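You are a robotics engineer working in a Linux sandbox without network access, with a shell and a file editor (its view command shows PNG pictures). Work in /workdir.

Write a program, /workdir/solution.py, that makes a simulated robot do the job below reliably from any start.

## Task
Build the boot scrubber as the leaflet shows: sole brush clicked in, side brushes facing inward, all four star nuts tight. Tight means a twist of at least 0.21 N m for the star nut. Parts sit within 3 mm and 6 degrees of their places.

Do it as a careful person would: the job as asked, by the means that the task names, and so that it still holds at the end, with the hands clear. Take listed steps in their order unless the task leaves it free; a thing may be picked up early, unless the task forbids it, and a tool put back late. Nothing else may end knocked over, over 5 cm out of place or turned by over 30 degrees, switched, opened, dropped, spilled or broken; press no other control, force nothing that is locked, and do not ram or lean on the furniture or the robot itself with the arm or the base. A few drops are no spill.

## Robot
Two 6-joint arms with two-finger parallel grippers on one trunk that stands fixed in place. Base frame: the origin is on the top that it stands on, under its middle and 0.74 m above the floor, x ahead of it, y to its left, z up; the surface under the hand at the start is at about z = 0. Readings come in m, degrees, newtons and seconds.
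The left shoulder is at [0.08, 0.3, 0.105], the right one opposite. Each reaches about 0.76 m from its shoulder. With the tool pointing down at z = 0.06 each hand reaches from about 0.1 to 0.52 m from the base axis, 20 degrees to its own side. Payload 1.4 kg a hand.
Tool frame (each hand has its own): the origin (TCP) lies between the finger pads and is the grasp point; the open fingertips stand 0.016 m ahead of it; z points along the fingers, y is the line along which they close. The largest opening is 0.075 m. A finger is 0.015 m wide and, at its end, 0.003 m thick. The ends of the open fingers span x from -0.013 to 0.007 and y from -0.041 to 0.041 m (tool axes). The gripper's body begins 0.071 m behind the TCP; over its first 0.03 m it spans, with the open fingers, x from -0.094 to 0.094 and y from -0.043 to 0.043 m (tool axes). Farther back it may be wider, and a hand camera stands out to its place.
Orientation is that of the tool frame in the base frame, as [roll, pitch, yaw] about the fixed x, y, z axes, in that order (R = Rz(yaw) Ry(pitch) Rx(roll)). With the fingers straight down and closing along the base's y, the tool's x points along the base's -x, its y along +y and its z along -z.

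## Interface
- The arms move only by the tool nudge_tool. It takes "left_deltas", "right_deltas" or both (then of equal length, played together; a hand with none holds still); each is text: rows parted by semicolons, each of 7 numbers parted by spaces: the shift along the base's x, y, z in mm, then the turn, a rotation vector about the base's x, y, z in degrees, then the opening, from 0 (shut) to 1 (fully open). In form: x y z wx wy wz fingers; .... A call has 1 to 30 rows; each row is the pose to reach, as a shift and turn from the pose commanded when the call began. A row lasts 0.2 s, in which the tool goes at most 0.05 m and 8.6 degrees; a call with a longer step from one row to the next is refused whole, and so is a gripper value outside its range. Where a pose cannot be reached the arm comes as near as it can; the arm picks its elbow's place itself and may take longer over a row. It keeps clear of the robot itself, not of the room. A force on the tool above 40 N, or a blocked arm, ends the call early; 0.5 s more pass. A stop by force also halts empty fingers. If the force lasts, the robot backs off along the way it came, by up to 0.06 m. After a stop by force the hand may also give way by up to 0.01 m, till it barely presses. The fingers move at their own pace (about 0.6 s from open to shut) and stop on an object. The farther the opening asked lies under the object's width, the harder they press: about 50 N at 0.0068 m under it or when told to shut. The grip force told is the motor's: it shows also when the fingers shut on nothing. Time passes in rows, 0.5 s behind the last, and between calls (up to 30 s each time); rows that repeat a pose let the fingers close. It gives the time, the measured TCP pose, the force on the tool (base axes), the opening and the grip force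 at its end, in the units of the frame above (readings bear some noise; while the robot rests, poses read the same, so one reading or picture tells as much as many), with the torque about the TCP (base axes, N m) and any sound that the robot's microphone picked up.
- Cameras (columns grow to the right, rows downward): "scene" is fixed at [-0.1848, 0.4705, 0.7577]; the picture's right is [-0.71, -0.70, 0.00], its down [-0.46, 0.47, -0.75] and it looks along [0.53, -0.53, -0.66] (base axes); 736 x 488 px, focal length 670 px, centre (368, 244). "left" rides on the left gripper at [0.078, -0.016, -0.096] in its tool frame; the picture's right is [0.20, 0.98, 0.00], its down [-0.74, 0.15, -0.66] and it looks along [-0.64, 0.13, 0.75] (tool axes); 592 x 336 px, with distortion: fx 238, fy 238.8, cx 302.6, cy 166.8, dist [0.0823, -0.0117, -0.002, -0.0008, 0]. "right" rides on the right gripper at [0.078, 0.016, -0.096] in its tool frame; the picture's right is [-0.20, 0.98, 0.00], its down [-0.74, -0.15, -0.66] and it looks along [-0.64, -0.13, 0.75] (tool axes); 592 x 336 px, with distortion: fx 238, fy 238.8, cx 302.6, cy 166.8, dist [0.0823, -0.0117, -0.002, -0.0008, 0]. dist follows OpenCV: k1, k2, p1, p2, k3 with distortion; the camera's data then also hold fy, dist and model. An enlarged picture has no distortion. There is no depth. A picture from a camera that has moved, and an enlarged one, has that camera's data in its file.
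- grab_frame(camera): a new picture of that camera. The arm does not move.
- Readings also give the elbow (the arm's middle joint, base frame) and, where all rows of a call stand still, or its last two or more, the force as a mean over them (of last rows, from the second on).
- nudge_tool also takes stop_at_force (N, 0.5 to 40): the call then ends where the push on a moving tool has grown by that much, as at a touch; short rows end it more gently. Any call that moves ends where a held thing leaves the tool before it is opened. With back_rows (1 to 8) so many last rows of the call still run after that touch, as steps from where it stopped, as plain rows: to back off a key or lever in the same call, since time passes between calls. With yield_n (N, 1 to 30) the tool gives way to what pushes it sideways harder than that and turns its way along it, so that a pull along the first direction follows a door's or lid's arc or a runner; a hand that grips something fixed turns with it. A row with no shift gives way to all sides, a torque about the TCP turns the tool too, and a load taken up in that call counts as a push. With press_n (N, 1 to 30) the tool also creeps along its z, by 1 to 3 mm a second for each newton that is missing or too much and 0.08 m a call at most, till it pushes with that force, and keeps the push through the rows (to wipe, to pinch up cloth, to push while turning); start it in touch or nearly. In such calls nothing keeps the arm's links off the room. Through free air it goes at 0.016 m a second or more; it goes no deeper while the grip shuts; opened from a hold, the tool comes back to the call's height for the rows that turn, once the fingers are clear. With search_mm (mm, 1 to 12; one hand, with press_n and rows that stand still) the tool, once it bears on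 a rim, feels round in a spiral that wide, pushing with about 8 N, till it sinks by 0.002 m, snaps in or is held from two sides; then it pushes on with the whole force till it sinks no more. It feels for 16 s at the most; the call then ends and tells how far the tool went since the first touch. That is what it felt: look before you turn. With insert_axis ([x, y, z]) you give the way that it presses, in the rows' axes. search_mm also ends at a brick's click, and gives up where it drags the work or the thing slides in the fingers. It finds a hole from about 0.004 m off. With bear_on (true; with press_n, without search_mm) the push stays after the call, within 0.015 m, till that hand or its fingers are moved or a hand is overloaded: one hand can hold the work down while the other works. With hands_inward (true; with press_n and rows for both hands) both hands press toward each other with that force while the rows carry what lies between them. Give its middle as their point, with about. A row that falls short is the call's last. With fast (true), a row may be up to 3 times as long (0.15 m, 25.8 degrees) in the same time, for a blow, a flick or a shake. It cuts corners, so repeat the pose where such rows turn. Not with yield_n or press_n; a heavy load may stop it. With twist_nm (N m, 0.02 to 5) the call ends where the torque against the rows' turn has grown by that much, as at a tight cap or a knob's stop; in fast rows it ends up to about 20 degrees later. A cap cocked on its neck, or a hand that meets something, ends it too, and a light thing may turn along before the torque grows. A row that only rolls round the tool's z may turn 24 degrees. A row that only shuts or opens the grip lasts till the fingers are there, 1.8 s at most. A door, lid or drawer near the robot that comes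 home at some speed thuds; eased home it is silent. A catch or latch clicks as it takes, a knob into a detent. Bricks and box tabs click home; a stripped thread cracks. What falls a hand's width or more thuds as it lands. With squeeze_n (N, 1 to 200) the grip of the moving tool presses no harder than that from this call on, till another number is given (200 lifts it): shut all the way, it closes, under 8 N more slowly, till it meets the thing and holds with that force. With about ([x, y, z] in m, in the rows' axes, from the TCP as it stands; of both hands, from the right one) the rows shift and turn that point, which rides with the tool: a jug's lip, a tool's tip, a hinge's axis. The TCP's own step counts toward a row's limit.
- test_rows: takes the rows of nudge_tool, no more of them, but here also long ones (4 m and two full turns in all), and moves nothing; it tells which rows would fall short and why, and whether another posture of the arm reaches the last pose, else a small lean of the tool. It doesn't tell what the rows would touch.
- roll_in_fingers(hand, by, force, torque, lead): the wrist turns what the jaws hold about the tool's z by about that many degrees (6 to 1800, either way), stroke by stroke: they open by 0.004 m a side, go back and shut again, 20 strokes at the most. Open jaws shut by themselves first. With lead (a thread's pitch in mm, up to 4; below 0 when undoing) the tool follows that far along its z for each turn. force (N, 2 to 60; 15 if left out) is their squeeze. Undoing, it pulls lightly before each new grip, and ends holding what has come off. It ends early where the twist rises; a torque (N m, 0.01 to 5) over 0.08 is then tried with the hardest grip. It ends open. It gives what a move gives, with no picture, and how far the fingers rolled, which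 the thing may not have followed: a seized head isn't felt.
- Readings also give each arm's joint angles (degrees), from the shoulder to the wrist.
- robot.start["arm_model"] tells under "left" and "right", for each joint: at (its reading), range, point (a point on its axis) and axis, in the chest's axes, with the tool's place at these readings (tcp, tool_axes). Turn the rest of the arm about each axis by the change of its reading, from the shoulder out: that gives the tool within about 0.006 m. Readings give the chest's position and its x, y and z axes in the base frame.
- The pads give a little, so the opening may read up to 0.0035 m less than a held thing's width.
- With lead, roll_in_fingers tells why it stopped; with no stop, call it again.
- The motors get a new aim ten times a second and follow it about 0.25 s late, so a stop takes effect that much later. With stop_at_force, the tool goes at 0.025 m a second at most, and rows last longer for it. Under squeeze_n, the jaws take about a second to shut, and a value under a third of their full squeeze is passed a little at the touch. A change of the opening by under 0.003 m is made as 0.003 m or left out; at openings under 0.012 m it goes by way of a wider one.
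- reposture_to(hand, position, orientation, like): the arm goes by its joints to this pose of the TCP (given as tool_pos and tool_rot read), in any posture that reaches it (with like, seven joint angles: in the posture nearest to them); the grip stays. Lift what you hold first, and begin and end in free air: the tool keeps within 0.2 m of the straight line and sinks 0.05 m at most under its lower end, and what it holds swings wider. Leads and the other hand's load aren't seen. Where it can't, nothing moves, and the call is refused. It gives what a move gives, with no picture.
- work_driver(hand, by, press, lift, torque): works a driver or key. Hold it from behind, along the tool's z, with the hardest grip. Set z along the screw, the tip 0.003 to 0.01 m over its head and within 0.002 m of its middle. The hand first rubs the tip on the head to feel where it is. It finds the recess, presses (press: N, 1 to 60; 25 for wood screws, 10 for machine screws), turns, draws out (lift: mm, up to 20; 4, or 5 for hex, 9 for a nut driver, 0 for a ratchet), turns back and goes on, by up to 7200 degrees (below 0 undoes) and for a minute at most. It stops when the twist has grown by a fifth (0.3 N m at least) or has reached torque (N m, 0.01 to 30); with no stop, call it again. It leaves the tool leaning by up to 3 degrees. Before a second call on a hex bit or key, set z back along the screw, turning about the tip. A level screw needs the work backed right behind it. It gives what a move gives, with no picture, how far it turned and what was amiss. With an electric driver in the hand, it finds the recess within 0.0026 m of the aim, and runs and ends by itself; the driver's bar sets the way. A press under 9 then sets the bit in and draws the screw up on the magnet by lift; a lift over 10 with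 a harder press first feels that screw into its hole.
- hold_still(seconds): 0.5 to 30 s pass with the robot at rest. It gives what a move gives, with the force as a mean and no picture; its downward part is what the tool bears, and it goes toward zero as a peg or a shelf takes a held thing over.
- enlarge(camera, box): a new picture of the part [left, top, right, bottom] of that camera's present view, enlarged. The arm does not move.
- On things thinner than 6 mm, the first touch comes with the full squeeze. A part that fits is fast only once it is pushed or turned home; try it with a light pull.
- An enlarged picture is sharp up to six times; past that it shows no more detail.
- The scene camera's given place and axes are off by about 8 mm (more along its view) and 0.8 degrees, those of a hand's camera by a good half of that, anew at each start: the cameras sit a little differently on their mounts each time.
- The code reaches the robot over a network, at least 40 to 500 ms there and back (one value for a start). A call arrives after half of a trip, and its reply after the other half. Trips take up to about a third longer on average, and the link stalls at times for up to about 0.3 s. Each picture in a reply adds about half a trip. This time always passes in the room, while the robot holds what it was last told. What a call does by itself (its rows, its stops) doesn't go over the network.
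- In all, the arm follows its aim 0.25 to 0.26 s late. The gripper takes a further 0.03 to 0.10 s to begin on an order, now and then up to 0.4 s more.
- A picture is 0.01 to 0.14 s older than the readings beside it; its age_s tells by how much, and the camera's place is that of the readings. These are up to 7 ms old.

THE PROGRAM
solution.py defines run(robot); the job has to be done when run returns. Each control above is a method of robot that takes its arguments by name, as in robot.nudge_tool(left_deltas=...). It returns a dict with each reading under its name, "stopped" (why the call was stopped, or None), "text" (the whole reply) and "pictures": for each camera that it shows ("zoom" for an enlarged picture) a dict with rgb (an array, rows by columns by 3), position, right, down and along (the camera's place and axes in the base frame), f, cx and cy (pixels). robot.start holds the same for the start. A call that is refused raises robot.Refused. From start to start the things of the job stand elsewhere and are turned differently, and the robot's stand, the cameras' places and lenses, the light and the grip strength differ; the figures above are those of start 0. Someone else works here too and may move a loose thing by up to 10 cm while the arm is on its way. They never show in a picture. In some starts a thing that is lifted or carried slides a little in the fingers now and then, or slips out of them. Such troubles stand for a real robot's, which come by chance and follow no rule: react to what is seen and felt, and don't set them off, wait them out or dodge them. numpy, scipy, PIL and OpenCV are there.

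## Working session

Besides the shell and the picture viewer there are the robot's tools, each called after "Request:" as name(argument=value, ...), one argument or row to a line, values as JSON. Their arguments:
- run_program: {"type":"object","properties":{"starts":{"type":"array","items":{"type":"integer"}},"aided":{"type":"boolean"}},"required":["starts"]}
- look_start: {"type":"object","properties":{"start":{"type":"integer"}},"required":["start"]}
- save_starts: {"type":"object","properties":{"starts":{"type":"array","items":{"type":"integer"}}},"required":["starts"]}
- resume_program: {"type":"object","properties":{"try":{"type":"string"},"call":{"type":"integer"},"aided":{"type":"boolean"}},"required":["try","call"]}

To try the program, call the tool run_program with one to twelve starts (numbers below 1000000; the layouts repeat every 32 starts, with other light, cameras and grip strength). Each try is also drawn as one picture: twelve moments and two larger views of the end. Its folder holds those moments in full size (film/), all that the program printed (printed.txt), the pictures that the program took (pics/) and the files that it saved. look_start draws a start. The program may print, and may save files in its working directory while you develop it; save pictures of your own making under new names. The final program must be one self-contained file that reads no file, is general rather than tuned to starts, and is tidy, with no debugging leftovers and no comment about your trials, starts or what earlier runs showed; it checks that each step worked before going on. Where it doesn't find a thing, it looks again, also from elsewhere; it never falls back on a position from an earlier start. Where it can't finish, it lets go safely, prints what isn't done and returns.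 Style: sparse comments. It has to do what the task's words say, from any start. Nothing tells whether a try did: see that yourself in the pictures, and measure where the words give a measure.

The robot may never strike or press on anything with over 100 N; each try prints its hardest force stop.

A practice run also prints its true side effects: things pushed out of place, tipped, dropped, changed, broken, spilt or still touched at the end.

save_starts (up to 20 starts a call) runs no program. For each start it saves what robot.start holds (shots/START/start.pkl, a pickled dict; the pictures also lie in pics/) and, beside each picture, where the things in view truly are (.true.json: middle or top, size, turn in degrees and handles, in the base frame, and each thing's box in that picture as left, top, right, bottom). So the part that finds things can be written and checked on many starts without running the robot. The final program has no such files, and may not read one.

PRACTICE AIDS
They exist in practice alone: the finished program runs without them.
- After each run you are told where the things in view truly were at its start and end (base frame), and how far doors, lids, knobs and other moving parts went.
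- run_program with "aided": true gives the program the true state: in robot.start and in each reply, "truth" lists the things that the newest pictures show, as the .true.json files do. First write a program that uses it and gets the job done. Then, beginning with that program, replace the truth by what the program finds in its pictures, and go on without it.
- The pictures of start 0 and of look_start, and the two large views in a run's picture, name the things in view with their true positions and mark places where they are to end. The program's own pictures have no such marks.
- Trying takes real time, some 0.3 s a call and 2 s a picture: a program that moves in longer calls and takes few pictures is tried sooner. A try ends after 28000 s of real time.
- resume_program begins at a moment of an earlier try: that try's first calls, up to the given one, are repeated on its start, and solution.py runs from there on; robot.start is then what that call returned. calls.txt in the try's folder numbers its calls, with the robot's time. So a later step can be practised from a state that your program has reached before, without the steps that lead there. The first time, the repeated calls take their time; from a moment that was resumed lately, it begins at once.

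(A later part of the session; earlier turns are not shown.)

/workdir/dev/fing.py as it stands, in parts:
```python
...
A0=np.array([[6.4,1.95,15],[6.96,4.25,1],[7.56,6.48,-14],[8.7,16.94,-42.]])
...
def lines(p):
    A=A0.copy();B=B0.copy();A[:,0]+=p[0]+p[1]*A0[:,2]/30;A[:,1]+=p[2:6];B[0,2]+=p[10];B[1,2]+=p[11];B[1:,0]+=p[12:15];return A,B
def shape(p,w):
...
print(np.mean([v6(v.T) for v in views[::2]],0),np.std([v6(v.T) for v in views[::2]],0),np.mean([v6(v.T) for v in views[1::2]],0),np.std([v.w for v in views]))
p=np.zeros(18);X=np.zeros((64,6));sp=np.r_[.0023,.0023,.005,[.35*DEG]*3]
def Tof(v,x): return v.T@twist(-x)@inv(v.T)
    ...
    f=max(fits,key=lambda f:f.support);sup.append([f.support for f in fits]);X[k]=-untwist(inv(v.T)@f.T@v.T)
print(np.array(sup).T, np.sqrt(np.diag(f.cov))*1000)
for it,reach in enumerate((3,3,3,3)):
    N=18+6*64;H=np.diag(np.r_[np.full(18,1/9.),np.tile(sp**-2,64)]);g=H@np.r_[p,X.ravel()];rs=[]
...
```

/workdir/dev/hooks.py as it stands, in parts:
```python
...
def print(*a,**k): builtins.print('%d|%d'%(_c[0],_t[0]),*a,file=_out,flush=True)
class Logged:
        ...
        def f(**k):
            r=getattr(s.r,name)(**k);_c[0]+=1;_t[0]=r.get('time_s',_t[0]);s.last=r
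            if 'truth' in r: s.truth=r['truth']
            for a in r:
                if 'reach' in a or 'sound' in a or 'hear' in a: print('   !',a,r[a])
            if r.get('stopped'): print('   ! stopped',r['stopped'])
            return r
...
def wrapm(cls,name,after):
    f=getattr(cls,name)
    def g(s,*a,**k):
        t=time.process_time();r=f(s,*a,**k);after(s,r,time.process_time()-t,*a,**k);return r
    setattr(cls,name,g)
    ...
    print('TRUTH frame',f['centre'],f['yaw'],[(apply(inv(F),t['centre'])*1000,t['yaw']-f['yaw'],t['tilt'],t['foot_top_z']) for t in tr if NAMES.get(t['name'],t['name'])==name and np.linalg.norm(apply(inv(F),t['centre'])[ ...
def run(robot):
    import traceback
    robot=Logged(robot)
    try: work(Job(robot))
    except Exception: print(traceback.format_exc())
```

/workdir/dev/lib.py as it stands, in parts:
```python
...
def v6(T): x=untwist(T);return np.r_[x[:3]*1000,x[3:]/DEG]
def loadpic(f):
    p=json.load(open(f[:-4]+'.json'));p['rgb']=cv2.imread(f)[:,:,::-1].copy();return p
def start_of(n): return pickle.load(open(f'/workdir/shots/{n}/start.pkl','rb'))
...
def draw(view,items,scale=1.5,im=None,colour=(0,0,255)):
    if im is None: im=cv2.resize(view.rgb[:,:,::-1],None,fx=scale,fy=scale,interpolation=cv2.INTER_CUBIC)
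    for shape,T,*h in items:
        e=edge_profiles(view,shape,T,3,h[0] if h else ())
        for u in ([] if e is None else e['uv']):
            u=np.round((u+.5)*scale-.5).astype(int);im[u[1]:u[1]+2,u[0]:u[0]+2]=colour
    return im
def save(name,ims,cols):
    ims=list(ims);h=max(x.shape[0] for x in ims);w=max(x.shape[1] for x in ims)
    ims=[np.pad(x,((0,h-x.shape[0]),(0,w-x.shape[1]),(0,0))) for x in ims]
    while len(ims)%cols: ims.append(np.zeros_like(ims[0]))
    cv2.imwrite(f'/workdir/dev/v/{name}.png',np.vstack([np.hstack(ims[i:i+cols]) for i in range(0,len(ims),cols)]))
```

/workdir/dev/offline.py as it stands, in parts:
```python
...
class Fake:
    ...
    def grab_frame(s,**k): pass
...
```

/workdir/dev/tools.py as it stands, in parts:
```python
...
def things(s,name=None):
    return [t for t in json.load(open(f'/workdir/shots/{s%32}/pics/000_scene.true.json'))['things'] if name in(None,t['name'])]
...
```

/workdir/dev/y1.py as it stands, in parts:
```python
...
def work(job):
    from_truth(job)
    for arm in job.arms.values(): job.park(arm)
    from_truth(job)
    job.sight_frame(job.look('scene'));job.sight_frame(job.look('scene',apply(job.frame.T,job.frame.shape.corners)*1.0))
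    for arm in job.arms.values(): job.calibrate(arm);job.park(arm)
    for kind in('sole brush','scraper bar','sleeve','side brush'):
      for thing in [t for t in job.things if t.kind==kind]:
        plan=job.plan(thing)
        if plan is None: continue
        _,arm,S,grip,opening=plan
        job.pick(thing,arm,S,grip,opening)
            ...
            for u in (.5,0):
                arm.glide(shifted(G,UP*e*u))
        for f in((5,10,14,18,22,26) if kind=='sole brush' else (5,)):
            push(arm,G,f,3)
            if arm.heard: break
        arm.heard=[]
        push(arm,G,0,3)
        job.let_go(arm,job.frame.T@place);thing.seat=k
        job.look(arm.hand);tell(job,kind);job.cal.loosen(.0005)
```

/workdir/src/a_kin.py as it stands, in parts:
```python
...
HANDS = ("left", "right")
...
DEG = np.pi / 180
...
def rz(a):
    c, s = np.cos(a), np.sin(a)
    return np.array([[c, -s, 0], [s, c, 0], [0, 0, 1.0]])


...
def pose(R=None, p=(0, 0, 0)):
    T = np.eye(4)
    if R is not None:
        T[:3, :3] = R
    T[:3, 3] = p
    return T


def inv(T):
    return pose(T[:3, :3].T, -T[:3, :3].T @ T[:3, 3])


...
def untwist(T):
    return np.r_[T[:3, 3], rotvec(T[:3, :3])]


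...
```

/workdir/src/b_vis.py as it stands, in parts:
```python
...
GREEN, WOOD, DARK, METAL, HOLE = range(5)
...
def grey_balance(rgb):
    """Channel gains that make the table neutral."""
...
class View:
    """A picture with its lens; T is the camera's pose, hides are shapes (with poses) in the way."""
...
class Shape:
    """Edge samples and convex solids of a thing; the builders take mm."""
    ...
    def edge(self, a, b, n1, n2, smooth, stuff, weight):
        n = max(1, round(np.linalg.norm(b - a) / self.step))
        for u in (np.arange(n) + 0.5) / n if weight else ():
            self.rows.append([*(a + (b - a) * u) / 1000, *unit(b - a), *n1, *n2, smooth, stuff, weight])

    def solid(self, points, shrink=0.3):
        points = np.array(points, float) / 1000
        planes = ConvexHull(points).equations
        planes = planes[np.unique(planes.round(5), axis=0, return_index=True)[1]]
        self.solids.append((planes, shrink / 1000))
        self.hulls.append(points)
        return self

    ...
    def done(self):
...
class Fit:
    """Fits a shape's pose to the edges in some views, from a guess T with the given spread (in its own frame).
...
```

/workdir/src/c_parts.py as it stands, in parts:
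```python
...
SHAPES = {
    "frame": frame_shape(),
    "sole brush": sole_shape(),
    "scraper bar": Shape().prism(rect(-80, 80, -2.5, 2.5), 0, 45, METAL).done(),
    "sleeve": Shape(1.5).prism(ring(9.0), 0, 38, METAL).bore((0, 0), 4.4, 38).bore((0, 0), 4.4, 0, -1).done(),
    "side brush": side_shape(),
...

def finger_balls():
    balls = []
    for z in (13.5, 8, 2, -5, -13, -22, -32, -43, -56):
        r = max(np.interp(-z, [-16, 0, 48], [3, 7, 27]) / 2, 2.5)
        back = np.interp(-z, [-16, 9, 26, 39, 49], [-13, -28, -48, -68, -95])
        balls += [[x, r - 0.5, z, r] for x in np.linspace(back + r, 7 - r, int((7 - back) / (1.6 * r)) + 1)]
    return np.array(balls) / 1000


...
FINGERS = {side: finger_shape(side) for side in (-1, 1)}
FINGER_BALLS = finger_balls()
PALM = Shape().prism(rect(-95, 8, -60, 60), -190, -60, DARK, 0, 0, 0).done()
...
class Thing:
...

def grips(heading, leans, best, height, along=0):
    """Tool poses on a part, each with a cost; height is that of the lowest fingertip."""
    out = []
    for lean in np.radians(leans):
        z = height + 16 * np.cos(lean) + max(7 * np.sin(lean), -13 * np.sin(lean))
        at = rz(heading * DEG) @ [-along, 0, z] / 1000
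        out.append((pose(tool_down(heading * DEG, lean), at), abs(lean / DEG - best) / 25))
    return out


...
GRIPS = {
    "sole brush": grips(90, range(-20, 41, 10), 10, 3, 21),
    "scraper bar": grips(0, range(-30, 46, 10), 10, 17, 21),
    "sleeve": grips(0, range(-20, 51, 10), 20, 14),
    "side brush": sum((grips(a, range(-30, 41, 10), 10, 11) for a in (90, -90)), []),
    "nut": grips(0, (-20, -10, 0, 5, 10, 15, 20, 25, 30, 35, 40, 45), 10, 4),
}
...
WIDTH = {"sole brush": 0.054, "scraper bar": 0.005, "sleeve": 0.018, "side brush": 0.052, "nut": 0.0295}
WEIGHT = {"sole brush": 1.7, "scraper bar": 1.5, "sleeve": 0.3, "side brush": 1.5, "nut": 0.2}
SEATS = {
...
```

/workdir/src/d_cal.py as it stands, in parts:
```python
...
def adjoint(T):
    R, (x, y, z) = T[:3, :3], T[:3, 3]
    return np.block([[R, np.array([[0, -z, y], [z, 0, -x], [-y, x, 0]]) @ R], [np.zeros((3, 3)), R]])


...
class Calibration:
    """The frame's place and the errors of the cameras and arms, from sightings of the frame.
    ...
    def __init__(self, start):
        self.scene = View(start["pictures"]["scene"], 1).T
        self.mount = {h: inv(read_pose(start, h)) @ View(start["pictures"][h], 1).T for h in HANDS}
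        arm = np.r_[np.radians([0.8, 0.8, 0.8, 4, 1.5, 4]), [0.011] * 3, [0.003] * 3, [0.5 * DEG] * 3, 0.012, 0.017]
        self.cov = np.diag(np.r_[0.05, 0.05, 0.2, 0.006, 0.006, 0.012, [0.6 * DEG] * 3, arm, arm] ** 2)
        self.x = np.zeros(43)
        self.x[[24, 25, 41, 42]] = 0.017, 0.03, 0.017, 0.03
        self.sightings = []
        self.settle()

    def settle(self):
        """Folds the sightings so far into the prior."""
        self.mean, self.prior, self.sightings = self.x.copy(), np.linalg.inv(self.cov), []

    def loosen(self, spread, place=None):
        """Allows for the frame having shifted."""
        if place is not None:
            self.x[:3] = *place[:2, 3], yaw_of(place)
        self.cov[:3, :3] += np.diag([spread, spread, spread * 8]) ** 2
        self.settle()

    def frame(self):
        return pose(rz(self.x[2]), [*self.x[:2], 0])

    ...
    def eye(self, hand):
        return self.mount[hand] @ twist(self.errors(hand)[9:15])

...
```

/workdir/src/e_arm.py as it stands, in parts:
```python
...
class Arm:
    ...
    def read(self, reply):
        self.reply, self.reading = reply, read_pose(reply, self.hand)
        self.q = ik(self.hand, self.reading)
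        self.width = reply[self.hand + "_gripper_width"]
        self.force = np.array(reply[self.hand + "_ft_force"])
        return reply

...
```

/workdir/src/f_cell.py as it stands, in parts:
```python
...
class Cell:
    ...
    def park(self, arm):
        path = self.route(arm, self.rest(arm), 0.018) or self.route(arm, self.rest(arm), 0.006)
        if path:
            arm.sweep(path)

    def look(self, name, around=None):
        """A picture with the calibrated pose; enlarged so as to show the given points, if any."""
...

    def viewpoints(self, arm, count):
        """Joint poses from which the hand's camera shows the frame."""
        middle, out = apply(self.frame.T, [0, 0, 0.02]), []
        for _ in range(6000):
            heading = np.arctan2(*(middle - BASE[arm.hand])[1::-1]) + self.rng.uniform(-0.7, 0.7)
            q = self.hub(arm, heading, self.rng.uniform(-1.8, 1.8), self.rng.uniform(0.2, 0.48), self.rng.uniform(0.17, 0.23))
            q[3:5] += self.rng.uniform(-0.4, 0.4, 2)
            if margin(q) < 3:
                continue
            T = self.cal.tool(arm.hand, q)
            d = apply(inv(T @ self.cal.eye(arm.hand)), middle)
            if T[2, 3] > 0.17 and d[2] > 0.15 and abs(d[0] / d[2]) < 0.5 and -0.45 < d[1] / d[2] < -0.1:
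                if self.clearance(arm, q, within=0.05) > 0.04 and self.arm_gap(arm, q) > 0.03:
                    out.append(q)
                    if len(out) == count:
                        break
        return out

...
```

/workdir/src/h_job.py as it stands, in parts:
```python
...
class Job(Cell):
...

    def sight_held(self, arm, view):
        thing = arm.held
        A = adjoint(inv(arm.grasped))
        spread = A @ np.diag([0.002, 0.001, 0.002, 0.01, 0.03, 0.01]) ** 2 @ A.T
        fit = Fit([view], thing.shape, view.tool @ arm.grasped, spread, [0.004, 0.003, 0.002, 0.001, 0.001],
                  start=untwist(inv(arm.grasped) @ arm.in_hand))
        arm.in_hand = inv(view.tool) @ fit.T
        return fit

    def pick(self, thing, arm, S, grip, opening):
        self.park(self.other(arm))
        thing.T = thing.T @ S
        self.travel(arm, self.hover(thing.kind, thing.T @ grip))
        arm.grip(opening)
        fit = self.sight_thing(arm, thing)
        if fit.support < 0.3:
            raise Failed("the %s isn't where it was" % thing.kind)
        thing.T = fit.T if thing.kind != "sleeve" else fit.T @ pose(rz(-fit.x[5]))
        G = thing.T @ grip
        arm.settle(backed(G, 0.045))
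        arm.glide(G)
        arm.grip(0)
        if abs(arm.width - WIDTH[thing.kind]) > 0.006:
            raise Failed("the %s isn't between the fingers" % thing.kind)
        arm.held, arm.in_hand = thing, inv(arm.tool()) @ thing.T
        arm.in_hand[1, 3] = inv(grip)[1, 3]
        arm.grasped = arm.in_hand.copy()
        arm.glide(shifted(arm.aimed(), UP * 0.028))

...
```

```bash
cd /workdir && python3 - <<'E'
s=open('dev/fing.py').read()
s=s.replace("A[:,0]+=p[0]+p[1]*A0[:,2]/30;A[:,1]+=p[2:6];B[0,2]+=p[10];B[1,2]+=p[11];B[1:,0]+=p[12:15]","A[:,0]+=p[0:4];A[:,1]+=p[4:8];B[0,2]+=p[8];B[1,2]+=p[9];B[1:,0]+=p[10:13];B[2:,1]+=p[13:15]")
s=s.replace("(3,3,3,3)","(3,3,3,3,3,3)").replace(".005,[.35",".006,[.35")
s=s.replace("print(np.array(sup).T, np.sqrt(np.diag(f.cov))*1000)","")
open('dev/fing.py','w').write(s)
E
python3 dev/fing.py
```

```text
[ 77.97 -16.21 -96.19 -34.36 -27.96  74.7 ] [0.82 0.7  0.39 0.07 0.07 0.06] [ 78.42  16.31 -97.35 -29.5  -36.24  96.82] 0.07261843774139125
0 0.1216142605975432 0.2680483013359577
1 0.08388803899202324 0.16585147380654197
2 0.08086198568273442 0.1516375690682692
3 0.08023872785189826 0.140830926595647
4 0.0810240358102248 0.14228194951876355
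5 0.08050484582685427 0.14330897480122268
[[  6.81   2.1   15.  ]
 [  6.84   4.74   1.  ]
 [  7.14   7.27 -14.  ]
 [  7.29  18.87 -42.  ]] [[  4.     0.    13.73]
 [ -3.99   0.    13.61]
 [-15.19  -0.14   1.  ]
 [-39.08   1.38 -26.  ]]
[ 0.2   0.09 -2.13 -0.01 -0.04 -0.05] [0.11 0.14 0.37 0.02 0.   0.07] [2.56 2.15 6.18 0.15 0.16 0.27]
[0.09 0.08 0.07 0.1  0.09 0.05 0.11 0.05 0.09 0.09 0.08 0.06 0.13 0.11 0.08 0.08 0.05 0.09 0.07 0.07 0.08 0.06 0.09 0.06 0.07 0.07 0.06 0.06 0.12 0.09 0.12 0.08 0.12 0.1  0.08 0.07 0.07 0.06 0.08
 0.06 0.08 0.07 0.08 0.06 0.08 0.08 0.08 0.07 0.09 0.09 0.14 0.07 0.07 0.05 0.13 0.09 0.14 0.09 0.11 0.13 0.09 0.08 0.08 0.1 ]
```

```bash
cd /workdir && python3 - <<'E'
p='src/b_vis.py';s=open(p).read()
s+='''

def best_fit(starts, *args):
    return max((Fit(*args, start=x) for x in starts), key=lambda fit: fit.support)
'''
open(p,'w').write(s)
p='src/c_parts.py';s=open(p).read()
s=s.replace('''def finger_balls():''','''def finger_outline():
    """The outlines of the open fingers, as their camera sees them."""
    line = np.array([[7.29, 18.87, -42], [7.14, 7.27, -14], [6.84, 4.74, 1], [6.81, 2.1, 15],
                     [4, 0, 13.73], [-3.99, 0, 13.61], [-15.19, -0.14, 1], [-39.08, 1.38, -26]]) + [0, 37.45, 0]
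    s = Shape(1.5).solid(np.eye(4)[:, :3])
    for points in (line, line[::-1] * [1, -1, 1]):
        for k in (0, 1, 2, 4, 5, 6):
            s.edge(points[k], points[k + 1], np.array([0.6, 0, -0.8]), np.zeros(3), 0, HOLE, 1)
    return s.done()


def finger_balls():''')
s=s.replace("FINGER_BALLS = finger_balls()","FINGER_BALLS, FINGER_OUTLINE = finger_balls(), finger_outline()")
open(p,'w').write(s)
p='src/d_cal.py';s=open(p).read()
s=s.replace("[0.003] * 3, [0.5 * DEG] * 3, 0.012","0.0025, 0.0025, 0.006, [0.3 * DEG] * 3, 0.012")
s=s.replace('''    def frame(self):''','''    def sight_fingers(self, hand, views):
        """Finds how a hand's camera sits, from its pictures of the open fingers."""
        k = slice(self.SLOT[hand] + 9, self.SLOT[hand] + 15)
        A = adjoint(self.mount[hand])
        for view in views:
            view.T, view.hides = self.mount[hand], []
        fit = best_fit([A[:, 2] * d for d in np.arange(-3, 4) * 0.006], views, FINGER_OUTLINE, np.eye(4),
                       A @ self.cov[k, k] @ A.T, [0.008, 0.005, 0.003, 0.002, 0.001, 0.001, 0.001])
        if fit.support > 0.5:
            self.mount[hand] = inv(fit.T) @ self.mount[hand]
            self.cov[k, k] = np.diag(np.r_[0.0002, 0.0002, 0.0006, [0.08 * DEG] * 3] ** 2)
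            self.settle()
        return fit

    def frame(self):''')
open(p,'w').write(s)
E
cat >> dev/lib.py <<'E'
def pics_by_call(run):
    calls=[l.split() for l in open(f'/workdir/runs/{run}/calls.txt')]
    calls=[int(c[0]) for c in calls if len(c)>3 and c[3] in('grab_frame','enlarge')]
    files=[f for f in sorted(glob.glob(f'/workdir/runs/{run}/pics/*.png'),key=lambda f:int(os.path.basename(f).split('_')[0])) if not os.path.basename(f).startswith('000')]
    assert len(calls)==len(files),(len(calls),len(files));return dict(zip(calls,files))
def gains_of(run): return {h:grey_balance(loadpic(f'/workdir/runs/{run}/pics/000_{h}.png')['rgb']) for h in('left','right','scene')}
def label(im,t): cv2.putText(im,t,(4,16),0,.55,(0,0,0),3);cv2.putText(im,t,(4,16),0,.55,(0,255,255),1);return im
E
cat > dev/held.py <<'E'
exec(open('/workdir/dev/lib.py').read())
import re
def cases(run):
    n=int(run.split('start')[1]);st=start_of(n);cal=Calibration(st);G=gains_of(run);P=pics_by_call(run)
    for h in HANDS: f=cal.sight_fingers(h,[View(st['pictures'][h],G[h])])
    for l in open(f'/workdir/runs/{run}/out.txt'):
        m=re.search(r"plan (.*) \[.*'(left|right)', 'lean (-?\d+)'",l)
        if m: kind,h,lean=m[1],m[2],int(m[3]);first=True
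        m=re.search(r" w ([\d.]+)",l)
        if m: w=float(m[1])/1000
        if ' held sup' in l and first:
            first=False;v=View(loadpic(P[int(l.split('|')[0])]),G[h]);v.T=cal.mount[h]
            v.hides=[(PALM,np.eye(4))]+[(FINGERS[s],pose(None,[0,s*w/2,0])) for s in(-1,1)]
            yield kind,v,[inv(g) for g,_ in GRIPS[kind] if abs(np.arcsin(g[2,0])/DEG-lean)<1 or abs(np.arcsin(g[2,0])/DEG+lean)<1 and 0]
if __name__=='__main__':
    ims=[]
    for run in sys.argv[2:]:
        for kind,v,Hs in cases(run):
            if not re.search(sys.argv[1],kind): continue
            t=time.time();fits=[]
            for H in Hs:
                A=adjoint(inv(H));spread=A@np.diag([.006,.0004,.006,.005,.12,.005])**2@A.T
                for dx in(-1,0,1):
                  for dz in(-1,0,1):
                    for da in(-1,0,1):
                        f=Fit([v],SHAPES[kind],H,spread,[.004,.003,.002,.001,.001],start=A@[dx*.006,0,dz*.006,0,da*.1,0]);f.H=H;fits.append(f)
            fits.sort(key=lambda f:-f.support);f=fits[0]
            print(run,kind,v6(f.T@inv(f.H)),np.array([g.support for g in fits[:12]]),'%.1f s'%(time.time()-t))
            ims.append(label(draw(v,[(SHAPES[kind],f.T)],1.0 if kind=='sleeve' else 1.6)[:380,:][:,(50 if kind=='sleeve' else 230):][:,:520].copy(),run+kind))
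    save('a',ims,3)
E
python3 dev/held.py "bar|side" 016_start1 016_start2 016_start10 016_start14
```

```text
016_start1 scraper bar [ 3.9  -0.34 11.9  -0.02 -8.49 -0.09] [0.6  0.53 0.47 0.32 0.31 0.3  0.3  0.3  0.3  0.3  0.3  0.3 ] 0.2 s
016_start1 side brush [ 1.19  0.06 -5.   -0.01  6.66  0.03] [0.29 0.29 0.27 0.27 0.27 0.27 0.27 0.27 0.27 0.26 0.26 0.26] 0.4 s
016_start2 scraper bar [-1.11 -0.02 -0.03 -0.02  9.41  0.04] [0.63 0.63 0.63 0.58 0.57 0.57 0.56 0.56 0.56 0.56 0.56 0.56] 0.2 s
016_start10 scraper bar [ 4.13  0.06 -0.38 -0.04 13.56  0.1 ] [0.6  0.57 0.5  0.48 0.43 0.42 0.41 0.4  0.4  0.4  0.4  0.4 ] 0.2 s
016_start10 side brush [-4.41 -0.08  4.19 -0.03 10.15  0.06] [0.31 0.28 0.27 0.27 0.27 0.27 0.27 0.26 0.26 0.26 0.25 0.25] 0.4 sTraceback (most recent call last):
  File "/workdir/dev/held.py", line 27, in <module>
    fits.sort(key=lambda f:-f.support);f=fits[0]
                                         ~~~~^^^
IndexError: list index out of range
```

View /workdir/dev/v/a.png

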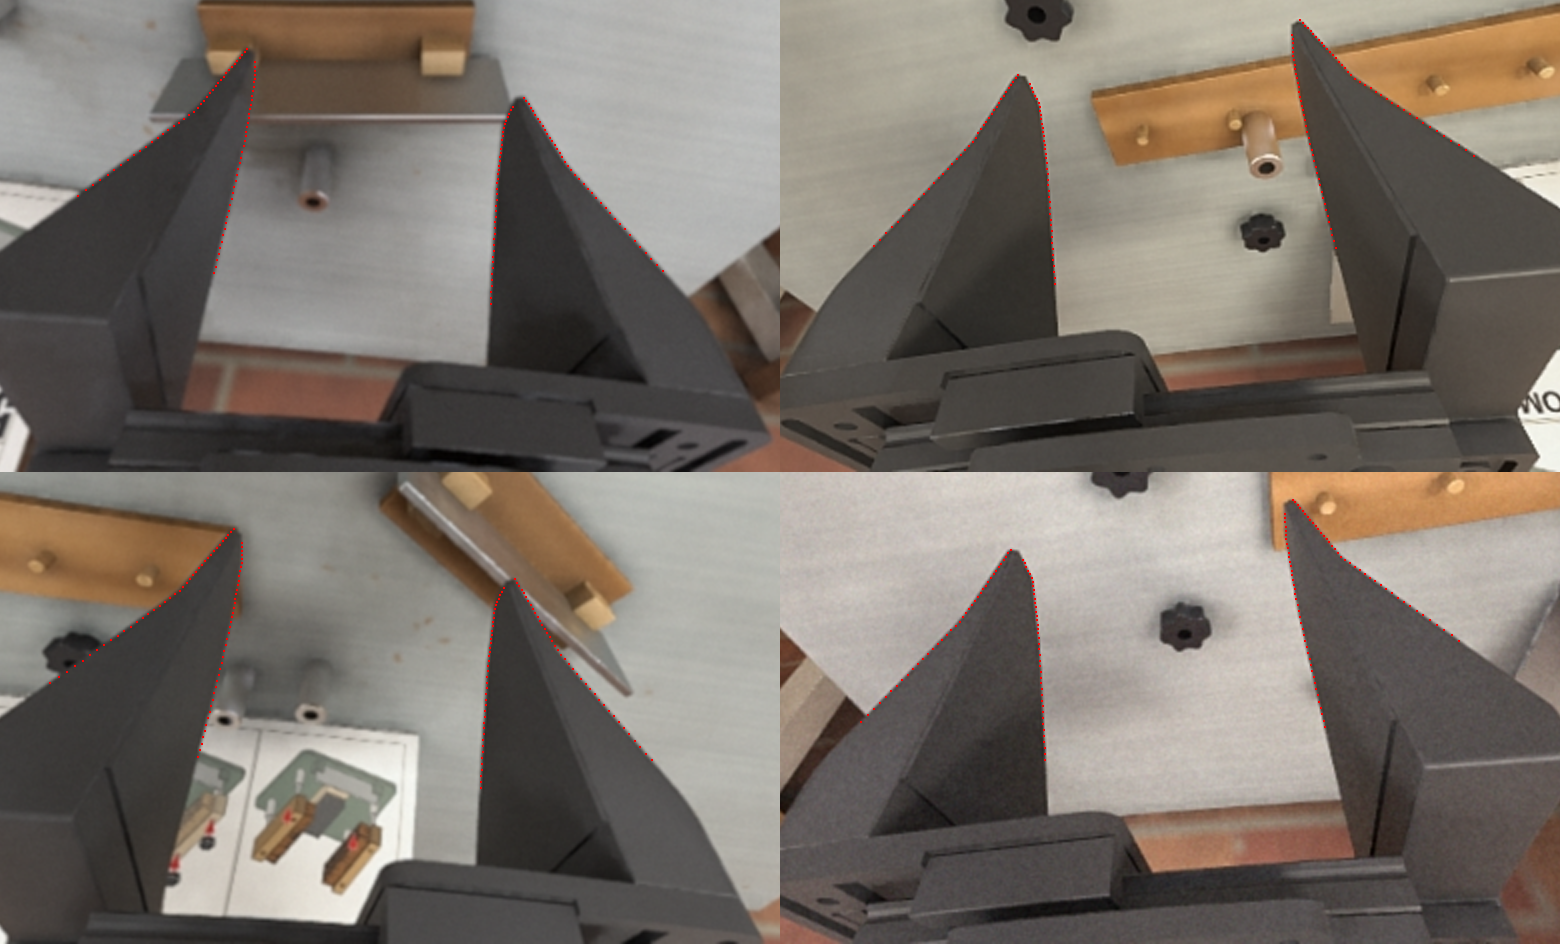

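```bash
cd /workdir && python3 - <<'E'
s=open('dev/held.py').read()
s=s.replace("if abs(np.arcsin(g[2,0])/DEG-lean)<1 or abs(np.arcsin(g[2,0])/DEG+lean)<1 and 0]","if abs(np.arcsin(-g[2,0])/DEG-lean)<1]")
open('dev/held.py','w').write(s)
E
python3 dev/held.py "bar|side" 016_start1 016_start2 016_start10 016_start14
```

```text
016_start1 scraper bar [ 2.37 -0.18  9.6  -0.04 -1.58 -0.04] [0.8  0.69 0.69 0.68 0.68 0.53 0.52 0.46 0.43 0.42 0.42 0.41] 0.2 s
016_start1 side brush [ 2.04  0.13 10.81  0.   -0.72 -0.03] [0.89 0.89 0.89 0.89 0.89 0.7  0.67 0.53 0.53 0.5  0.5  0.5 ] 0.5 s
016_start2 scraper bar [-3.7  -0.06  7.14 -0.08 -0.84 -0.03] [0.8  0.79 0.79 0.79 0.77 0.77 0.77 0.71 0.68 0.68 0.66 0.66] 0.2 s
016_start10 scraper bar [ 2.19  0.05  4.21 -0.1   0.17  0.06] [0.78 0.78 0.78 0.78 0.77 0.77 0.77 0.77 0.7  0.7  0.7  0.7 ] 0.2 s
016_start10 side brush [ 0.6   0.26  1.48  0.02  0.34 -0.04] [0.91 0.91 0.91 0.91 0.91 0.91 0.91 0.91 0.91 0.91 0.91 0.91] 0.5 s
016_start10 side brush [ 2.99  0.01  6.78 -0.04  0.24  0.07] [0.71 0.68 0.68 0.53 0.47 0.46 0.45 0.44 0.43 0.39 0.38 0.36] 0.6 s
016_start14 scraper bar [ 4.27  0.06  2.64 -0.02 -0.88  0.07] [0.74 0.74 0.74 0.74 0.74 0.74 0.74 0.74 0.74 0.74 0.62 0.62] 0.2 s
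016_start14 side brush [-1.42 -0.21  1.26 -0.05  0.82 -0.06] [0.81 0.81 0.81 0.81 0.81 0.81 0.81 0.81 0.81 0.81 0.81 0.81] 0.6 s
016_start14 side brush [-0.82  0.11  3.6   0.15  0.21  0.21] [0.84 0.84 0.84 0.84 0.84 0.84 0.84 0.84 0.84 0.84 0.84 0.84] 0.6 s
```

View /workdir/dev/v/a.png

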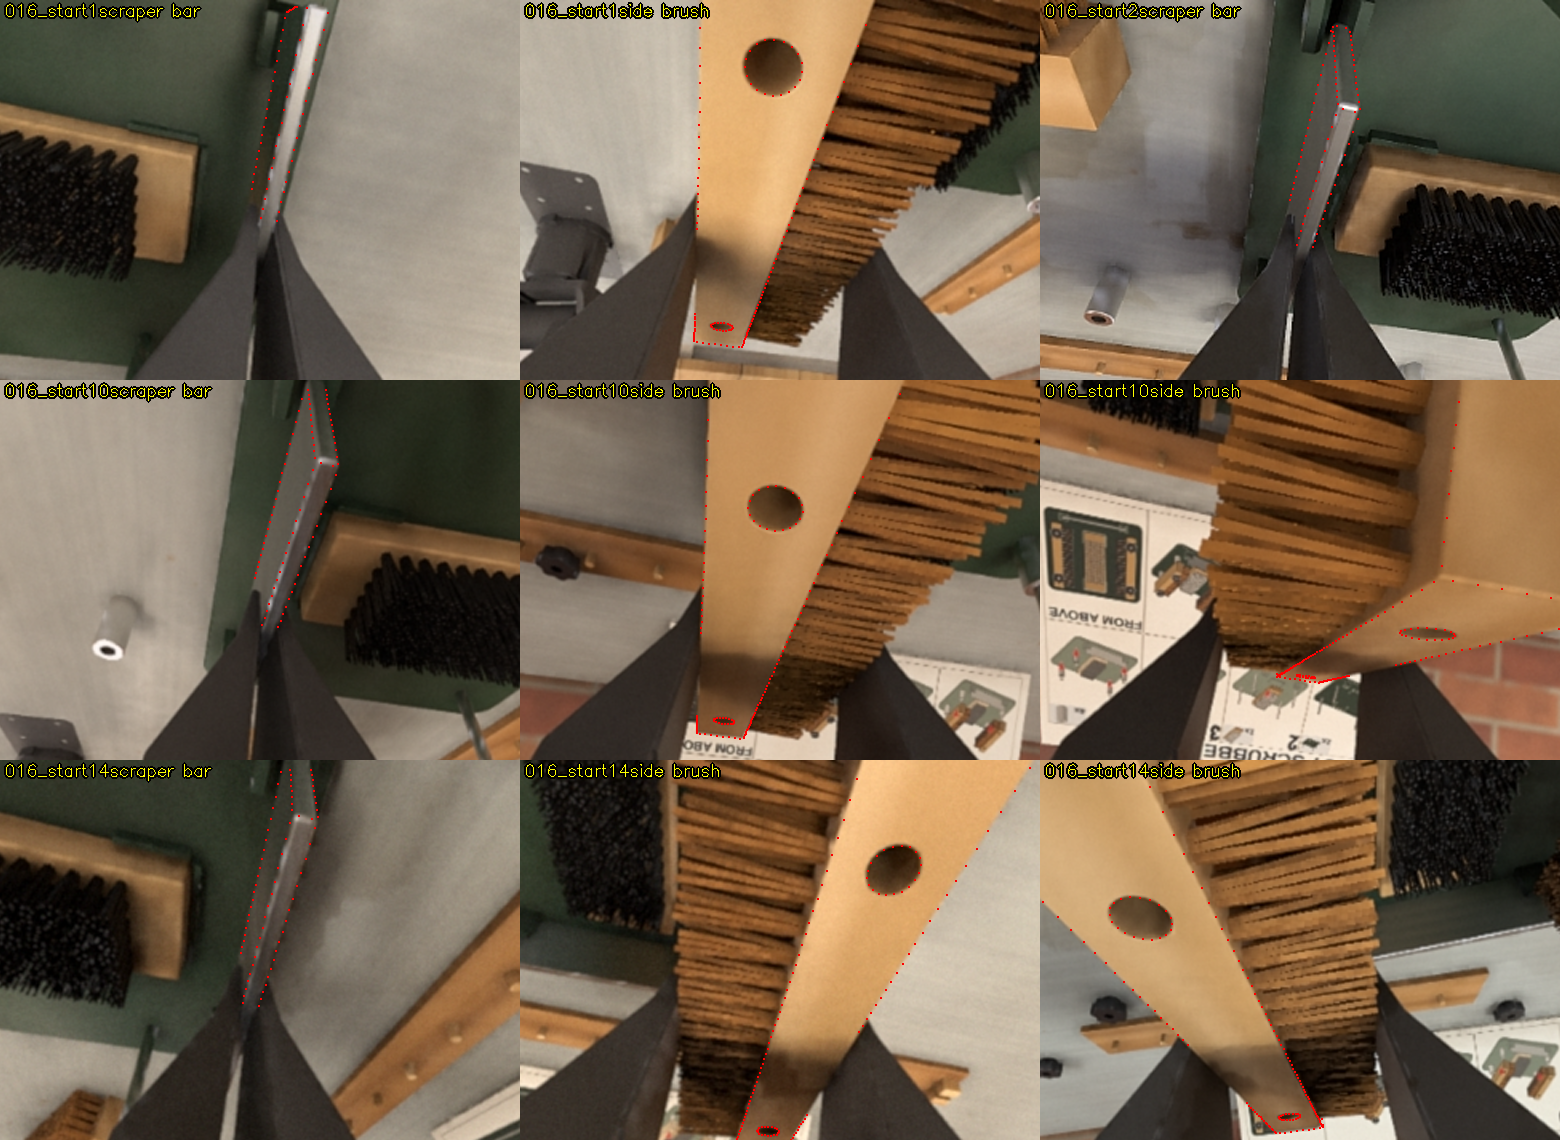

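```bash
cd /workdir && python3 - <<'E'
p='src/h_job.py';s=open(p).read()
a=s.index("    def sight_held");b=s.index("    def pick")
s=s[:a]+'''    def sight_held(self, arm, view):
        """Finds how the part sits in the fingers; it may have slid between the pads."""
        A = adjoint(inv(arm.grasped))
        spread = A @ np.diag([0.005, 0.0004, 0.006, 0.005, 0.04, 0.005]) ** 2 @ A.T
        args = [view], arm.held.shape, view.tool @ arm.grasped, spread, [0.004, 0.003, 0.002, 0.001, 0.001]
        fit = Fit(*args, start=untwist(inv(arm.grasped) @ arm.in_hand))
        if fit.support < arm.sure - 0.06:
            slides = [A @ [x, 0, z, 0, turn, 0] for x in (-0.005, 0, 0.005) for z in (-0.005, 0, 0.005, 0.01, 0.015) for turn in (-0.08, 0, 0.08)]
            other = best_fit(slides, *args)
            fit = other if other.support > fit.support + 0.03 else fit
            arm.sure = fit.support
        arm.in_hand = inv(view.tool) @ fit.T
        return fit

'''+s[b:]
s=s.replace("arm.grasped = arm.in_hand.copy()","arm.grasped, arm.sure = arm.in_hand.copy(), 1.0")
open(p,'w').write(s)
p='src/f_cell.py';s=open(p).read()
s=s.replace('''    def viewpoints(self''','''    def sight_fingers(self, arm):
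        return self.cal.sight_fingers(arm.hand, [View(self.robot.start["pictures"][arm.hand], self.gains[arm.hand]), self.look(arm.hand)])

    def viewpoints(self''')
open(p,'w').write(s)
p='src/c_parts.py';s=open(p).read()
s=s.replace('''        z = height + 16 * np.cos(lean) + max(7 * np.sin(lean), -13 * np.sin(lean))
        at = rz(heading * DEG) @ [-along, 0, z] / 1000
''','''        z = height + 14.5 * np.cos(lean) + max(7 * np.sin(lean), -7 * np.sin(lean))
        at = rz(heading * DEG) @ [-along - pad * np.sin(lean), 0, z] / 1000
''').replace("def grips(heading, leans, best, height, along=0):","def grips(heading, leans, best, height, along=0, pad=0):")
s=s.replace("35, 40, 45), 10, 4),","35, 40, 45), 10, 4, 1.5, 10),").replace('"scraper bar": 1.5,','"scraper bar": 2.8,').replace('"side brush": 1.5, "nut"','"side brush": 1.8, "nut"')
s=s.replace('grips(0, range(-30, 46, 10), 10, 17, 21)','grips(0, range(-20, 46, 10), 15, 17, 21)')
open(p,'w').write(s)
E
cat >> dev/hooks.py <<'E'
wrapm(Cell,'sight_fingers',lambda s,f,dt,arm:print('fingers',arm.hand,'sup %.2f'%f.support,v6(f.T)))
ARMKEYS='aim sent opening in_hand grasped sure'.split()
def dump(job):
    d=dict(cal=job.cal.__dict__,frame=job.frame.T,things=[{k:v for k,v in t.__dict__.items() if k!='shape'} for t in job.things],gains=job.gains,
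      arms={h:dict({k:getattr(a,k,None) for k in ARMKEYS},held=a.held and job.things.index(a.held)) for h,a in job.arms.items()})
    pickle.dump(d,open('state_%d.pkl'%_c[0],'wb'))
def restore(robot,blob):
    import base64,zlib
    d=pickle.loads(zlib.decompress(base64.b64decode(blob)))
    start=dict(robot.hold_still(seconds=.5));start['pictures']={c:robot.grab_frame(camera=c)['pictures'][c] for c in('scene','left','right')}
    robot.start=start;job=Job(robot);job.cal.__dict__.update(d['cal']);job.frame.T=d['frame'];job.gains=d['gains']
    for t in d['things']: job.things.append(Thing(t['kind'],t['T']));job.things[-1].__dict__.update(t)
    for h,a in job.arms.items(): a.__dict__.update(d['arms'][h]);a.held=None if a.held is None else job.things[a.held]
    return job
def run(robot):
    import traceback
    robot=Logged(robot)
    try:
        if 'BLOB' in globals(): resumed(restore(robot,BLOB))
        else: work(Job(robot))
    except Exception: print(traceback.format_exc())
E
python3 - <<'E'
s=open('/workdir/dev/hooks.py').read()
a=s.index('def run(robot):');b=s.index("wrapm(Cell,'sight_fingers'")
open('/workdir/dev/hooks.py','w').write(s[:a]+s[b:])
s=open('/workdir/dev/y1.py').read()
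s=s.replace("for arm in job.arms.values(): job.park(arm)\n","for arm in job.arms.values(): job.park(arm);job.sight_fingers(arm)\n",1)
s=s.replace("job.cal.loosen(.0005)","job.cal.loosen(.0005);dump(job)")
open('/workdir/dev/y1.py','w').write(s)
E
cat > dev/state.sh <<'E'
#!/bin/bash
# dev/state.sh run call -> dev/blob.py
python3 -c "import zlib,base64;print('BLOB=%r'%base64.b64encode(zlib.compress(open('/workdir/runs/$1/state_$2.pkl','rb').read())))" > /workdir/dev/blob.py
E
chmod +x dev/state.sh; ./build.sh dev/hooks.py dev/y1.py
```

```text
1331 solution.py
```

Request:
run_program(
  starts=[2,14,5,8],
  aided=true,
)

```text
start 2: the program ran to its end; ended at 90 s after 46 calls; force stops 0; side effects: bs sole is still touched; picture: runs/017_start2/film.png
truly, at the start (base frame, m): scrubber frame middle [0.218, 0.091, 0.058], turned 4.0 degrees; side brush middle [0.273, 0.45, 0.022], turned 124.0 degrees; side brush middle [0.198, -0.17, 0.022], turned -168.0 degrees; scraper bar middle [0.466, 0.326, 0.031], turned -92.0 degrees; spacer sleeve middle [0.357, -0.097, 0.019], turned -156.0 degrees; spacer sleeve middle [0.427, 0.177, 0.019], turned -84.0 degrees; spacer sleeve middle [0.38, -0.014, 0.019], turned -60.0 degrees; spacer sleeve middle [0.521, -0.22, 0.028], turned -109.0 degrees; sole brush middle [0.252, 0.313, 0.023], turned -79.0 degrees; star nut middle [0.478, 0.0, 0.018], turned -38.0 degrees; star nut middle [0.463, -0.295, 0.009], turned 3.0 degrees; star nut middle [0.558, 0.023, 0.009], turned 36.0 degrees; star nut middle [0.408, -0.259, 0.009], turned 2.0 degrees; slotted stand middle [0.466, 0.326, 0.013], turned -92.0 degrees; long peg board middle [0.5, -0.04, 0.01], turned -90.0 degrees; leaflet middle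 [0.701, 0.198, 0.133], turned -90.0 degrees
truly, at the end (base frame, m): scrubber frame middle [0.218, 0.091, 0.058], turned 4.0 degrees; side brush middle [0.273, 0.45, 0.022], turned 124.0 degrees; side brush middle [0.198, -0.17, 0.022], turned -168.0 degrees; scraper bar middle [0.466, 0.326, 0.031], turned -92.0 degrees; spacer sleeve middle [0.357, -0.097, 0.019], turned -156.0 degrees; spacer sleeve middle [0.427, 0.177, 0.019], turned -84.0 degrees; spacer sleeve middle [0.38, -0.014, 0.019], turned -60.0 degrees; spacer sleeve middle [0.521, -0.22, 0.028], turned -109.0 degrees; sole brush middle [0.252, 0.314, 0.051], turned -79.0 degrees; star nut middle [0.478, 0.0, 0.018], turned -38.0 degrees; star nut middle [0.463, -0.295, 0.009], turned 3.0 degrees; star nut middle [0.558, 0.023, 0.009], turned 36.0 degrees; star nut middle [0.408, -0.259, 0.009], turned 2.0 degrees; slotted stand middle [0.466, 0.326, 0.013], turned -92.0 degrees; long peg board middle [0.5, -0.04, 0.01], turned -90.0 degrees

start 14: the program ran to its end; ended at 416 s after 220 calls; force stops 0; side effects: none; picture: runs/017_start14/film.png
truly, at the start (base frame, m): scrubber frame middle [0.258, 0.071, 0.058], turned 94.0 degrees; side brush middle [0.229, 0.44, 0.022], turned -95.0 degrees; side brush middle [0.238, -0.238, 0.022], turned 155.0 degrees; scraper bar middle [0.469, 0.357, 0.031], turned -91.0 degrees; spacer sleeve middle [0.402, 0.43, 0.019], turned 60.0 degrees; spacer sleeve middle [0.563, 0.426, 0.019], turned -16.0 degrees; spacer sleeve middle [0.414, 0.184, 0.019], turned 104.0 degrees; spacer sleeve middle [0.421, -0.142, 0.019], turned -28.0 degrees; sole brush middle [0.3, 0.324, 0.023], turned -108.0 degrees; star nut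 middle [0.537, -0.328, 0.009], turned -113.0 degrees; star nut middle [0.554, 0.215, 0.009], turned -108.0 degrees; star nut middle [0.371, -0.286, 0.009], turned -1.0 degrees; star nut middle [0.437, -0.198, 0.009], turned 0.0 degrees; slotted stand middle [0.469, 0.357, 0.013], turned -91.0 degrees; long peg board middle [0.5, -0.04, 0.01], turned -90.0 degrees; leaflet middle [0.691, 0.087, 0.133], turned -91.0 degrees
truly, at the end (base frame, m): scrubber frame middle [0.258, 0.071, 0.058], turned 94.0 degrees; side brush middle [0.239, 0.152, 0.073], turned -86.0 degrees; side brush middle [0.249, -0.011, 0.076], turned 93.0 degrees; scraper bar middle [0.352, 0.076, 0.039], turned 94.0 degrees; spacer sleeve middle [0.188, -0.029, 0.035], turned -47.0 degrees; spacer sleeve middle [0.312, -0.021, 0.035], turned -69.0 degrees; spacer sleeve middle [0.301, 0.17, 0.035], turned 113.0 degrees; spacer sleeve middle [0.421, -0.142, 0.019], turned -28.0 degrees; sole brush middle [0.244, 0.07, 0.04], turned -86.0 degrees; star nut middle [0.537, -0.328, 0.009], turned -113.0 degrees; star nut middle [0.554, 0.215, 0.009], turned -108.0 degrees; star nut middle [0.371, -0.286, 0.009], turned -1.0 degrees; star nut middle [0.437, -0.198, 0.009], turned 0.0 degrees; long peg board middle [0.5, -0.04, 0.01], turned -90.0 degrees; slotted stand middle [0.469, 0.357, 0.013], turned -91.0 degrees

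start 5: the program ran to its end; ended at 113 s after 51 calls; force stops 1, the hardest at 50 N; side effects: bs sole is still touched; picture: runs/017_start5/film.png
truly, at the start (base frame, m): scrubber frame middle [0.248, 0.101, 0.058], turned -92.0 degrees; side brush middle [0.215, 0.557, 0.022], turned -35.0 degrees; side brush middle [0.315, -0.102, 0.022], turned 86.0 degrees; scraper bar middle [0.461, 0.394, 0.031], turned -93.0 degrees; spacer sleeve middle [0.393, 0.284, 0.019], turned -145.0 degrees; spacer sleeve middle [0.056, 0.06, 0.019], turned -167.0 degrees; spacer sleeve middle [0.382, -0.172, 0.019], turned -101.0 degrees; sole brush middle [0.245, 0.324, 0.023], turned 95.0 degrees; star nut middle [0.519, -0.302, 0.009], turned 40.0 degrees; star nut middle [0.333, -0.231, 0.009], turned -74.0 degrees; star nut middle [0.413, -0.314, 0.009], turned 96.0 degrees; slotted stand middle [0.461, 0.394, 0.013], turned -93.0 degrees; leaflet middle [0.626, 0.115, 0.133], turned -91.0 degrees; long peg board middle [0.449, -0.037, 0.01], turned -90.0 degrees
truly, at the end (base frame, m): scrubber frame middle [0.247, 0.092, 0.058], turned -91.0 degrees; side brush middle [0.215, 0.557, 0.022], turned -35.0 degrees; side brush middle [0.315, -0.102, 0.022], turned 86.0 degrees; scraper bar middle [0.461, 0.394, 0.031], turned -93.0 degrees; spacer sleeve middle [0.446, -0.001, 0.028], turned 68.0 degrees; spacer sleeve middle [0.393, 0.284, 0.019], turned -145.0 degrees; spacer sleeve middle [0.056, 0.06, 0.019], turned -167.0 degrees; spacer sleeve middle [0.382, -0.172, 0.019], turned -101.0 degrees; sole brush middle [0.249, 0.223, 0.053], turned 83.0 degrees; star nut middle [0.519, -0.302, 0.009], turned 40.0 degrees; star nut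 middle [0.59, -0.205, 0.009], turned -98.0 degrees; star nut middle [0.413, -0.314, 0.009], turned 96.0 degrees; slotted stand middle [0.461, 0.394, 0.013], turned -93.0 degrees; long peg board middle [0.449, -0.037, 0.01], turned -90.0 degrees; leaflet middle [0.626, 0.115, 0.133], turned -91.0 degrees

start 8: the program ran to its end; ended at 73 s after 42 calls; force stops 0; side effects: none; picture: runs/017_start8/film.png
truly, at the start (base frame, m): scrubber frame middle [0.297, -0.065, 0.058], turned 13.0 degrees; side brush middle [0.154, 0.179, 0.022], turned 113.0 degrees; side brush middle [0.251, -0.361, 0.022], turned 96.0 degrees; scraper bar middle [0.467, 0.192, 0.031], turned -95.0 degrees; spacer sleeve middle [0.503, 0.05, 0.019], turned 28.0 degrees; spacer sleeve middle [0.562, -0.348, 0.019], turned -122.0 degrees; spacer sleeve middle [0.372, -0.324, 0.019], turned 141.0 degrees; spacer sleeve middle [0.39, -0.256, 0.019], turned -54.0 degrees; sole brush middle [0.3, 0.354, 0.023], turned 45.0 degrees; star nut middle [0.685, -0.387, 0.009], turned 76.0 degrees; star nut middle [0.552, -0.005, 0.009], turned -47.0 degrees; star nut middle [0.387, -0.402, 0.009], turned -18.0 degrees; star nut middle [0.388, -0.473, 0.009], turned -87.0 degrees; long peg board middle [0.5, -0.24, 0.01], turned -90.0 degrees; slotted stand middle [0.467, 0.192, 0.013], turned -95.0 degrees; leaflet middle [0.693, -0.112, 0.133], turned -90.0 degrees
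truly, at the end (base frame, m): scrubber frame middle [0.297, -0.065, 0.058], turned 13.0 degrees; side brush middle [0.154, 0.179, 0.022], turned 113.0 degrees; side brush middle [0.251, -0.361, 0.022], turned 96.0 degrees; scraper bar middle [0.467, 0.192, 0.031], turned -95.0 degrees; spacer sleeve middle [0.503, 0.05, 0.019], turned 28.0 degrees; spacer sleeve middle [0.562, -0.348, 0.019], turned -122.0 degrees; spacer sleeve middle [0.372, -0.324, 0.019], turned 141.0 degrees; spacer sleeve middle [0.39, -0.256, 0.019], turned -54.0 degrees; sole brush middle [0.353, 0.365, 0.023], turned 45.0 degrees; star nut middle [0.685, -0.387, 0.009], turned 76.0 degrees; star nut middle [0.552, -0.005, 0.009], turned -47.0 degrees; star nut middle [0.387, -0.402, 0.009], turned -18.0 degrees; star nut middle [0.388, -0.473, 0.009], turned -87.0 degrees; slotted stand middle [0.467, 0.192, 0.013], turned -95.0 degrees
```

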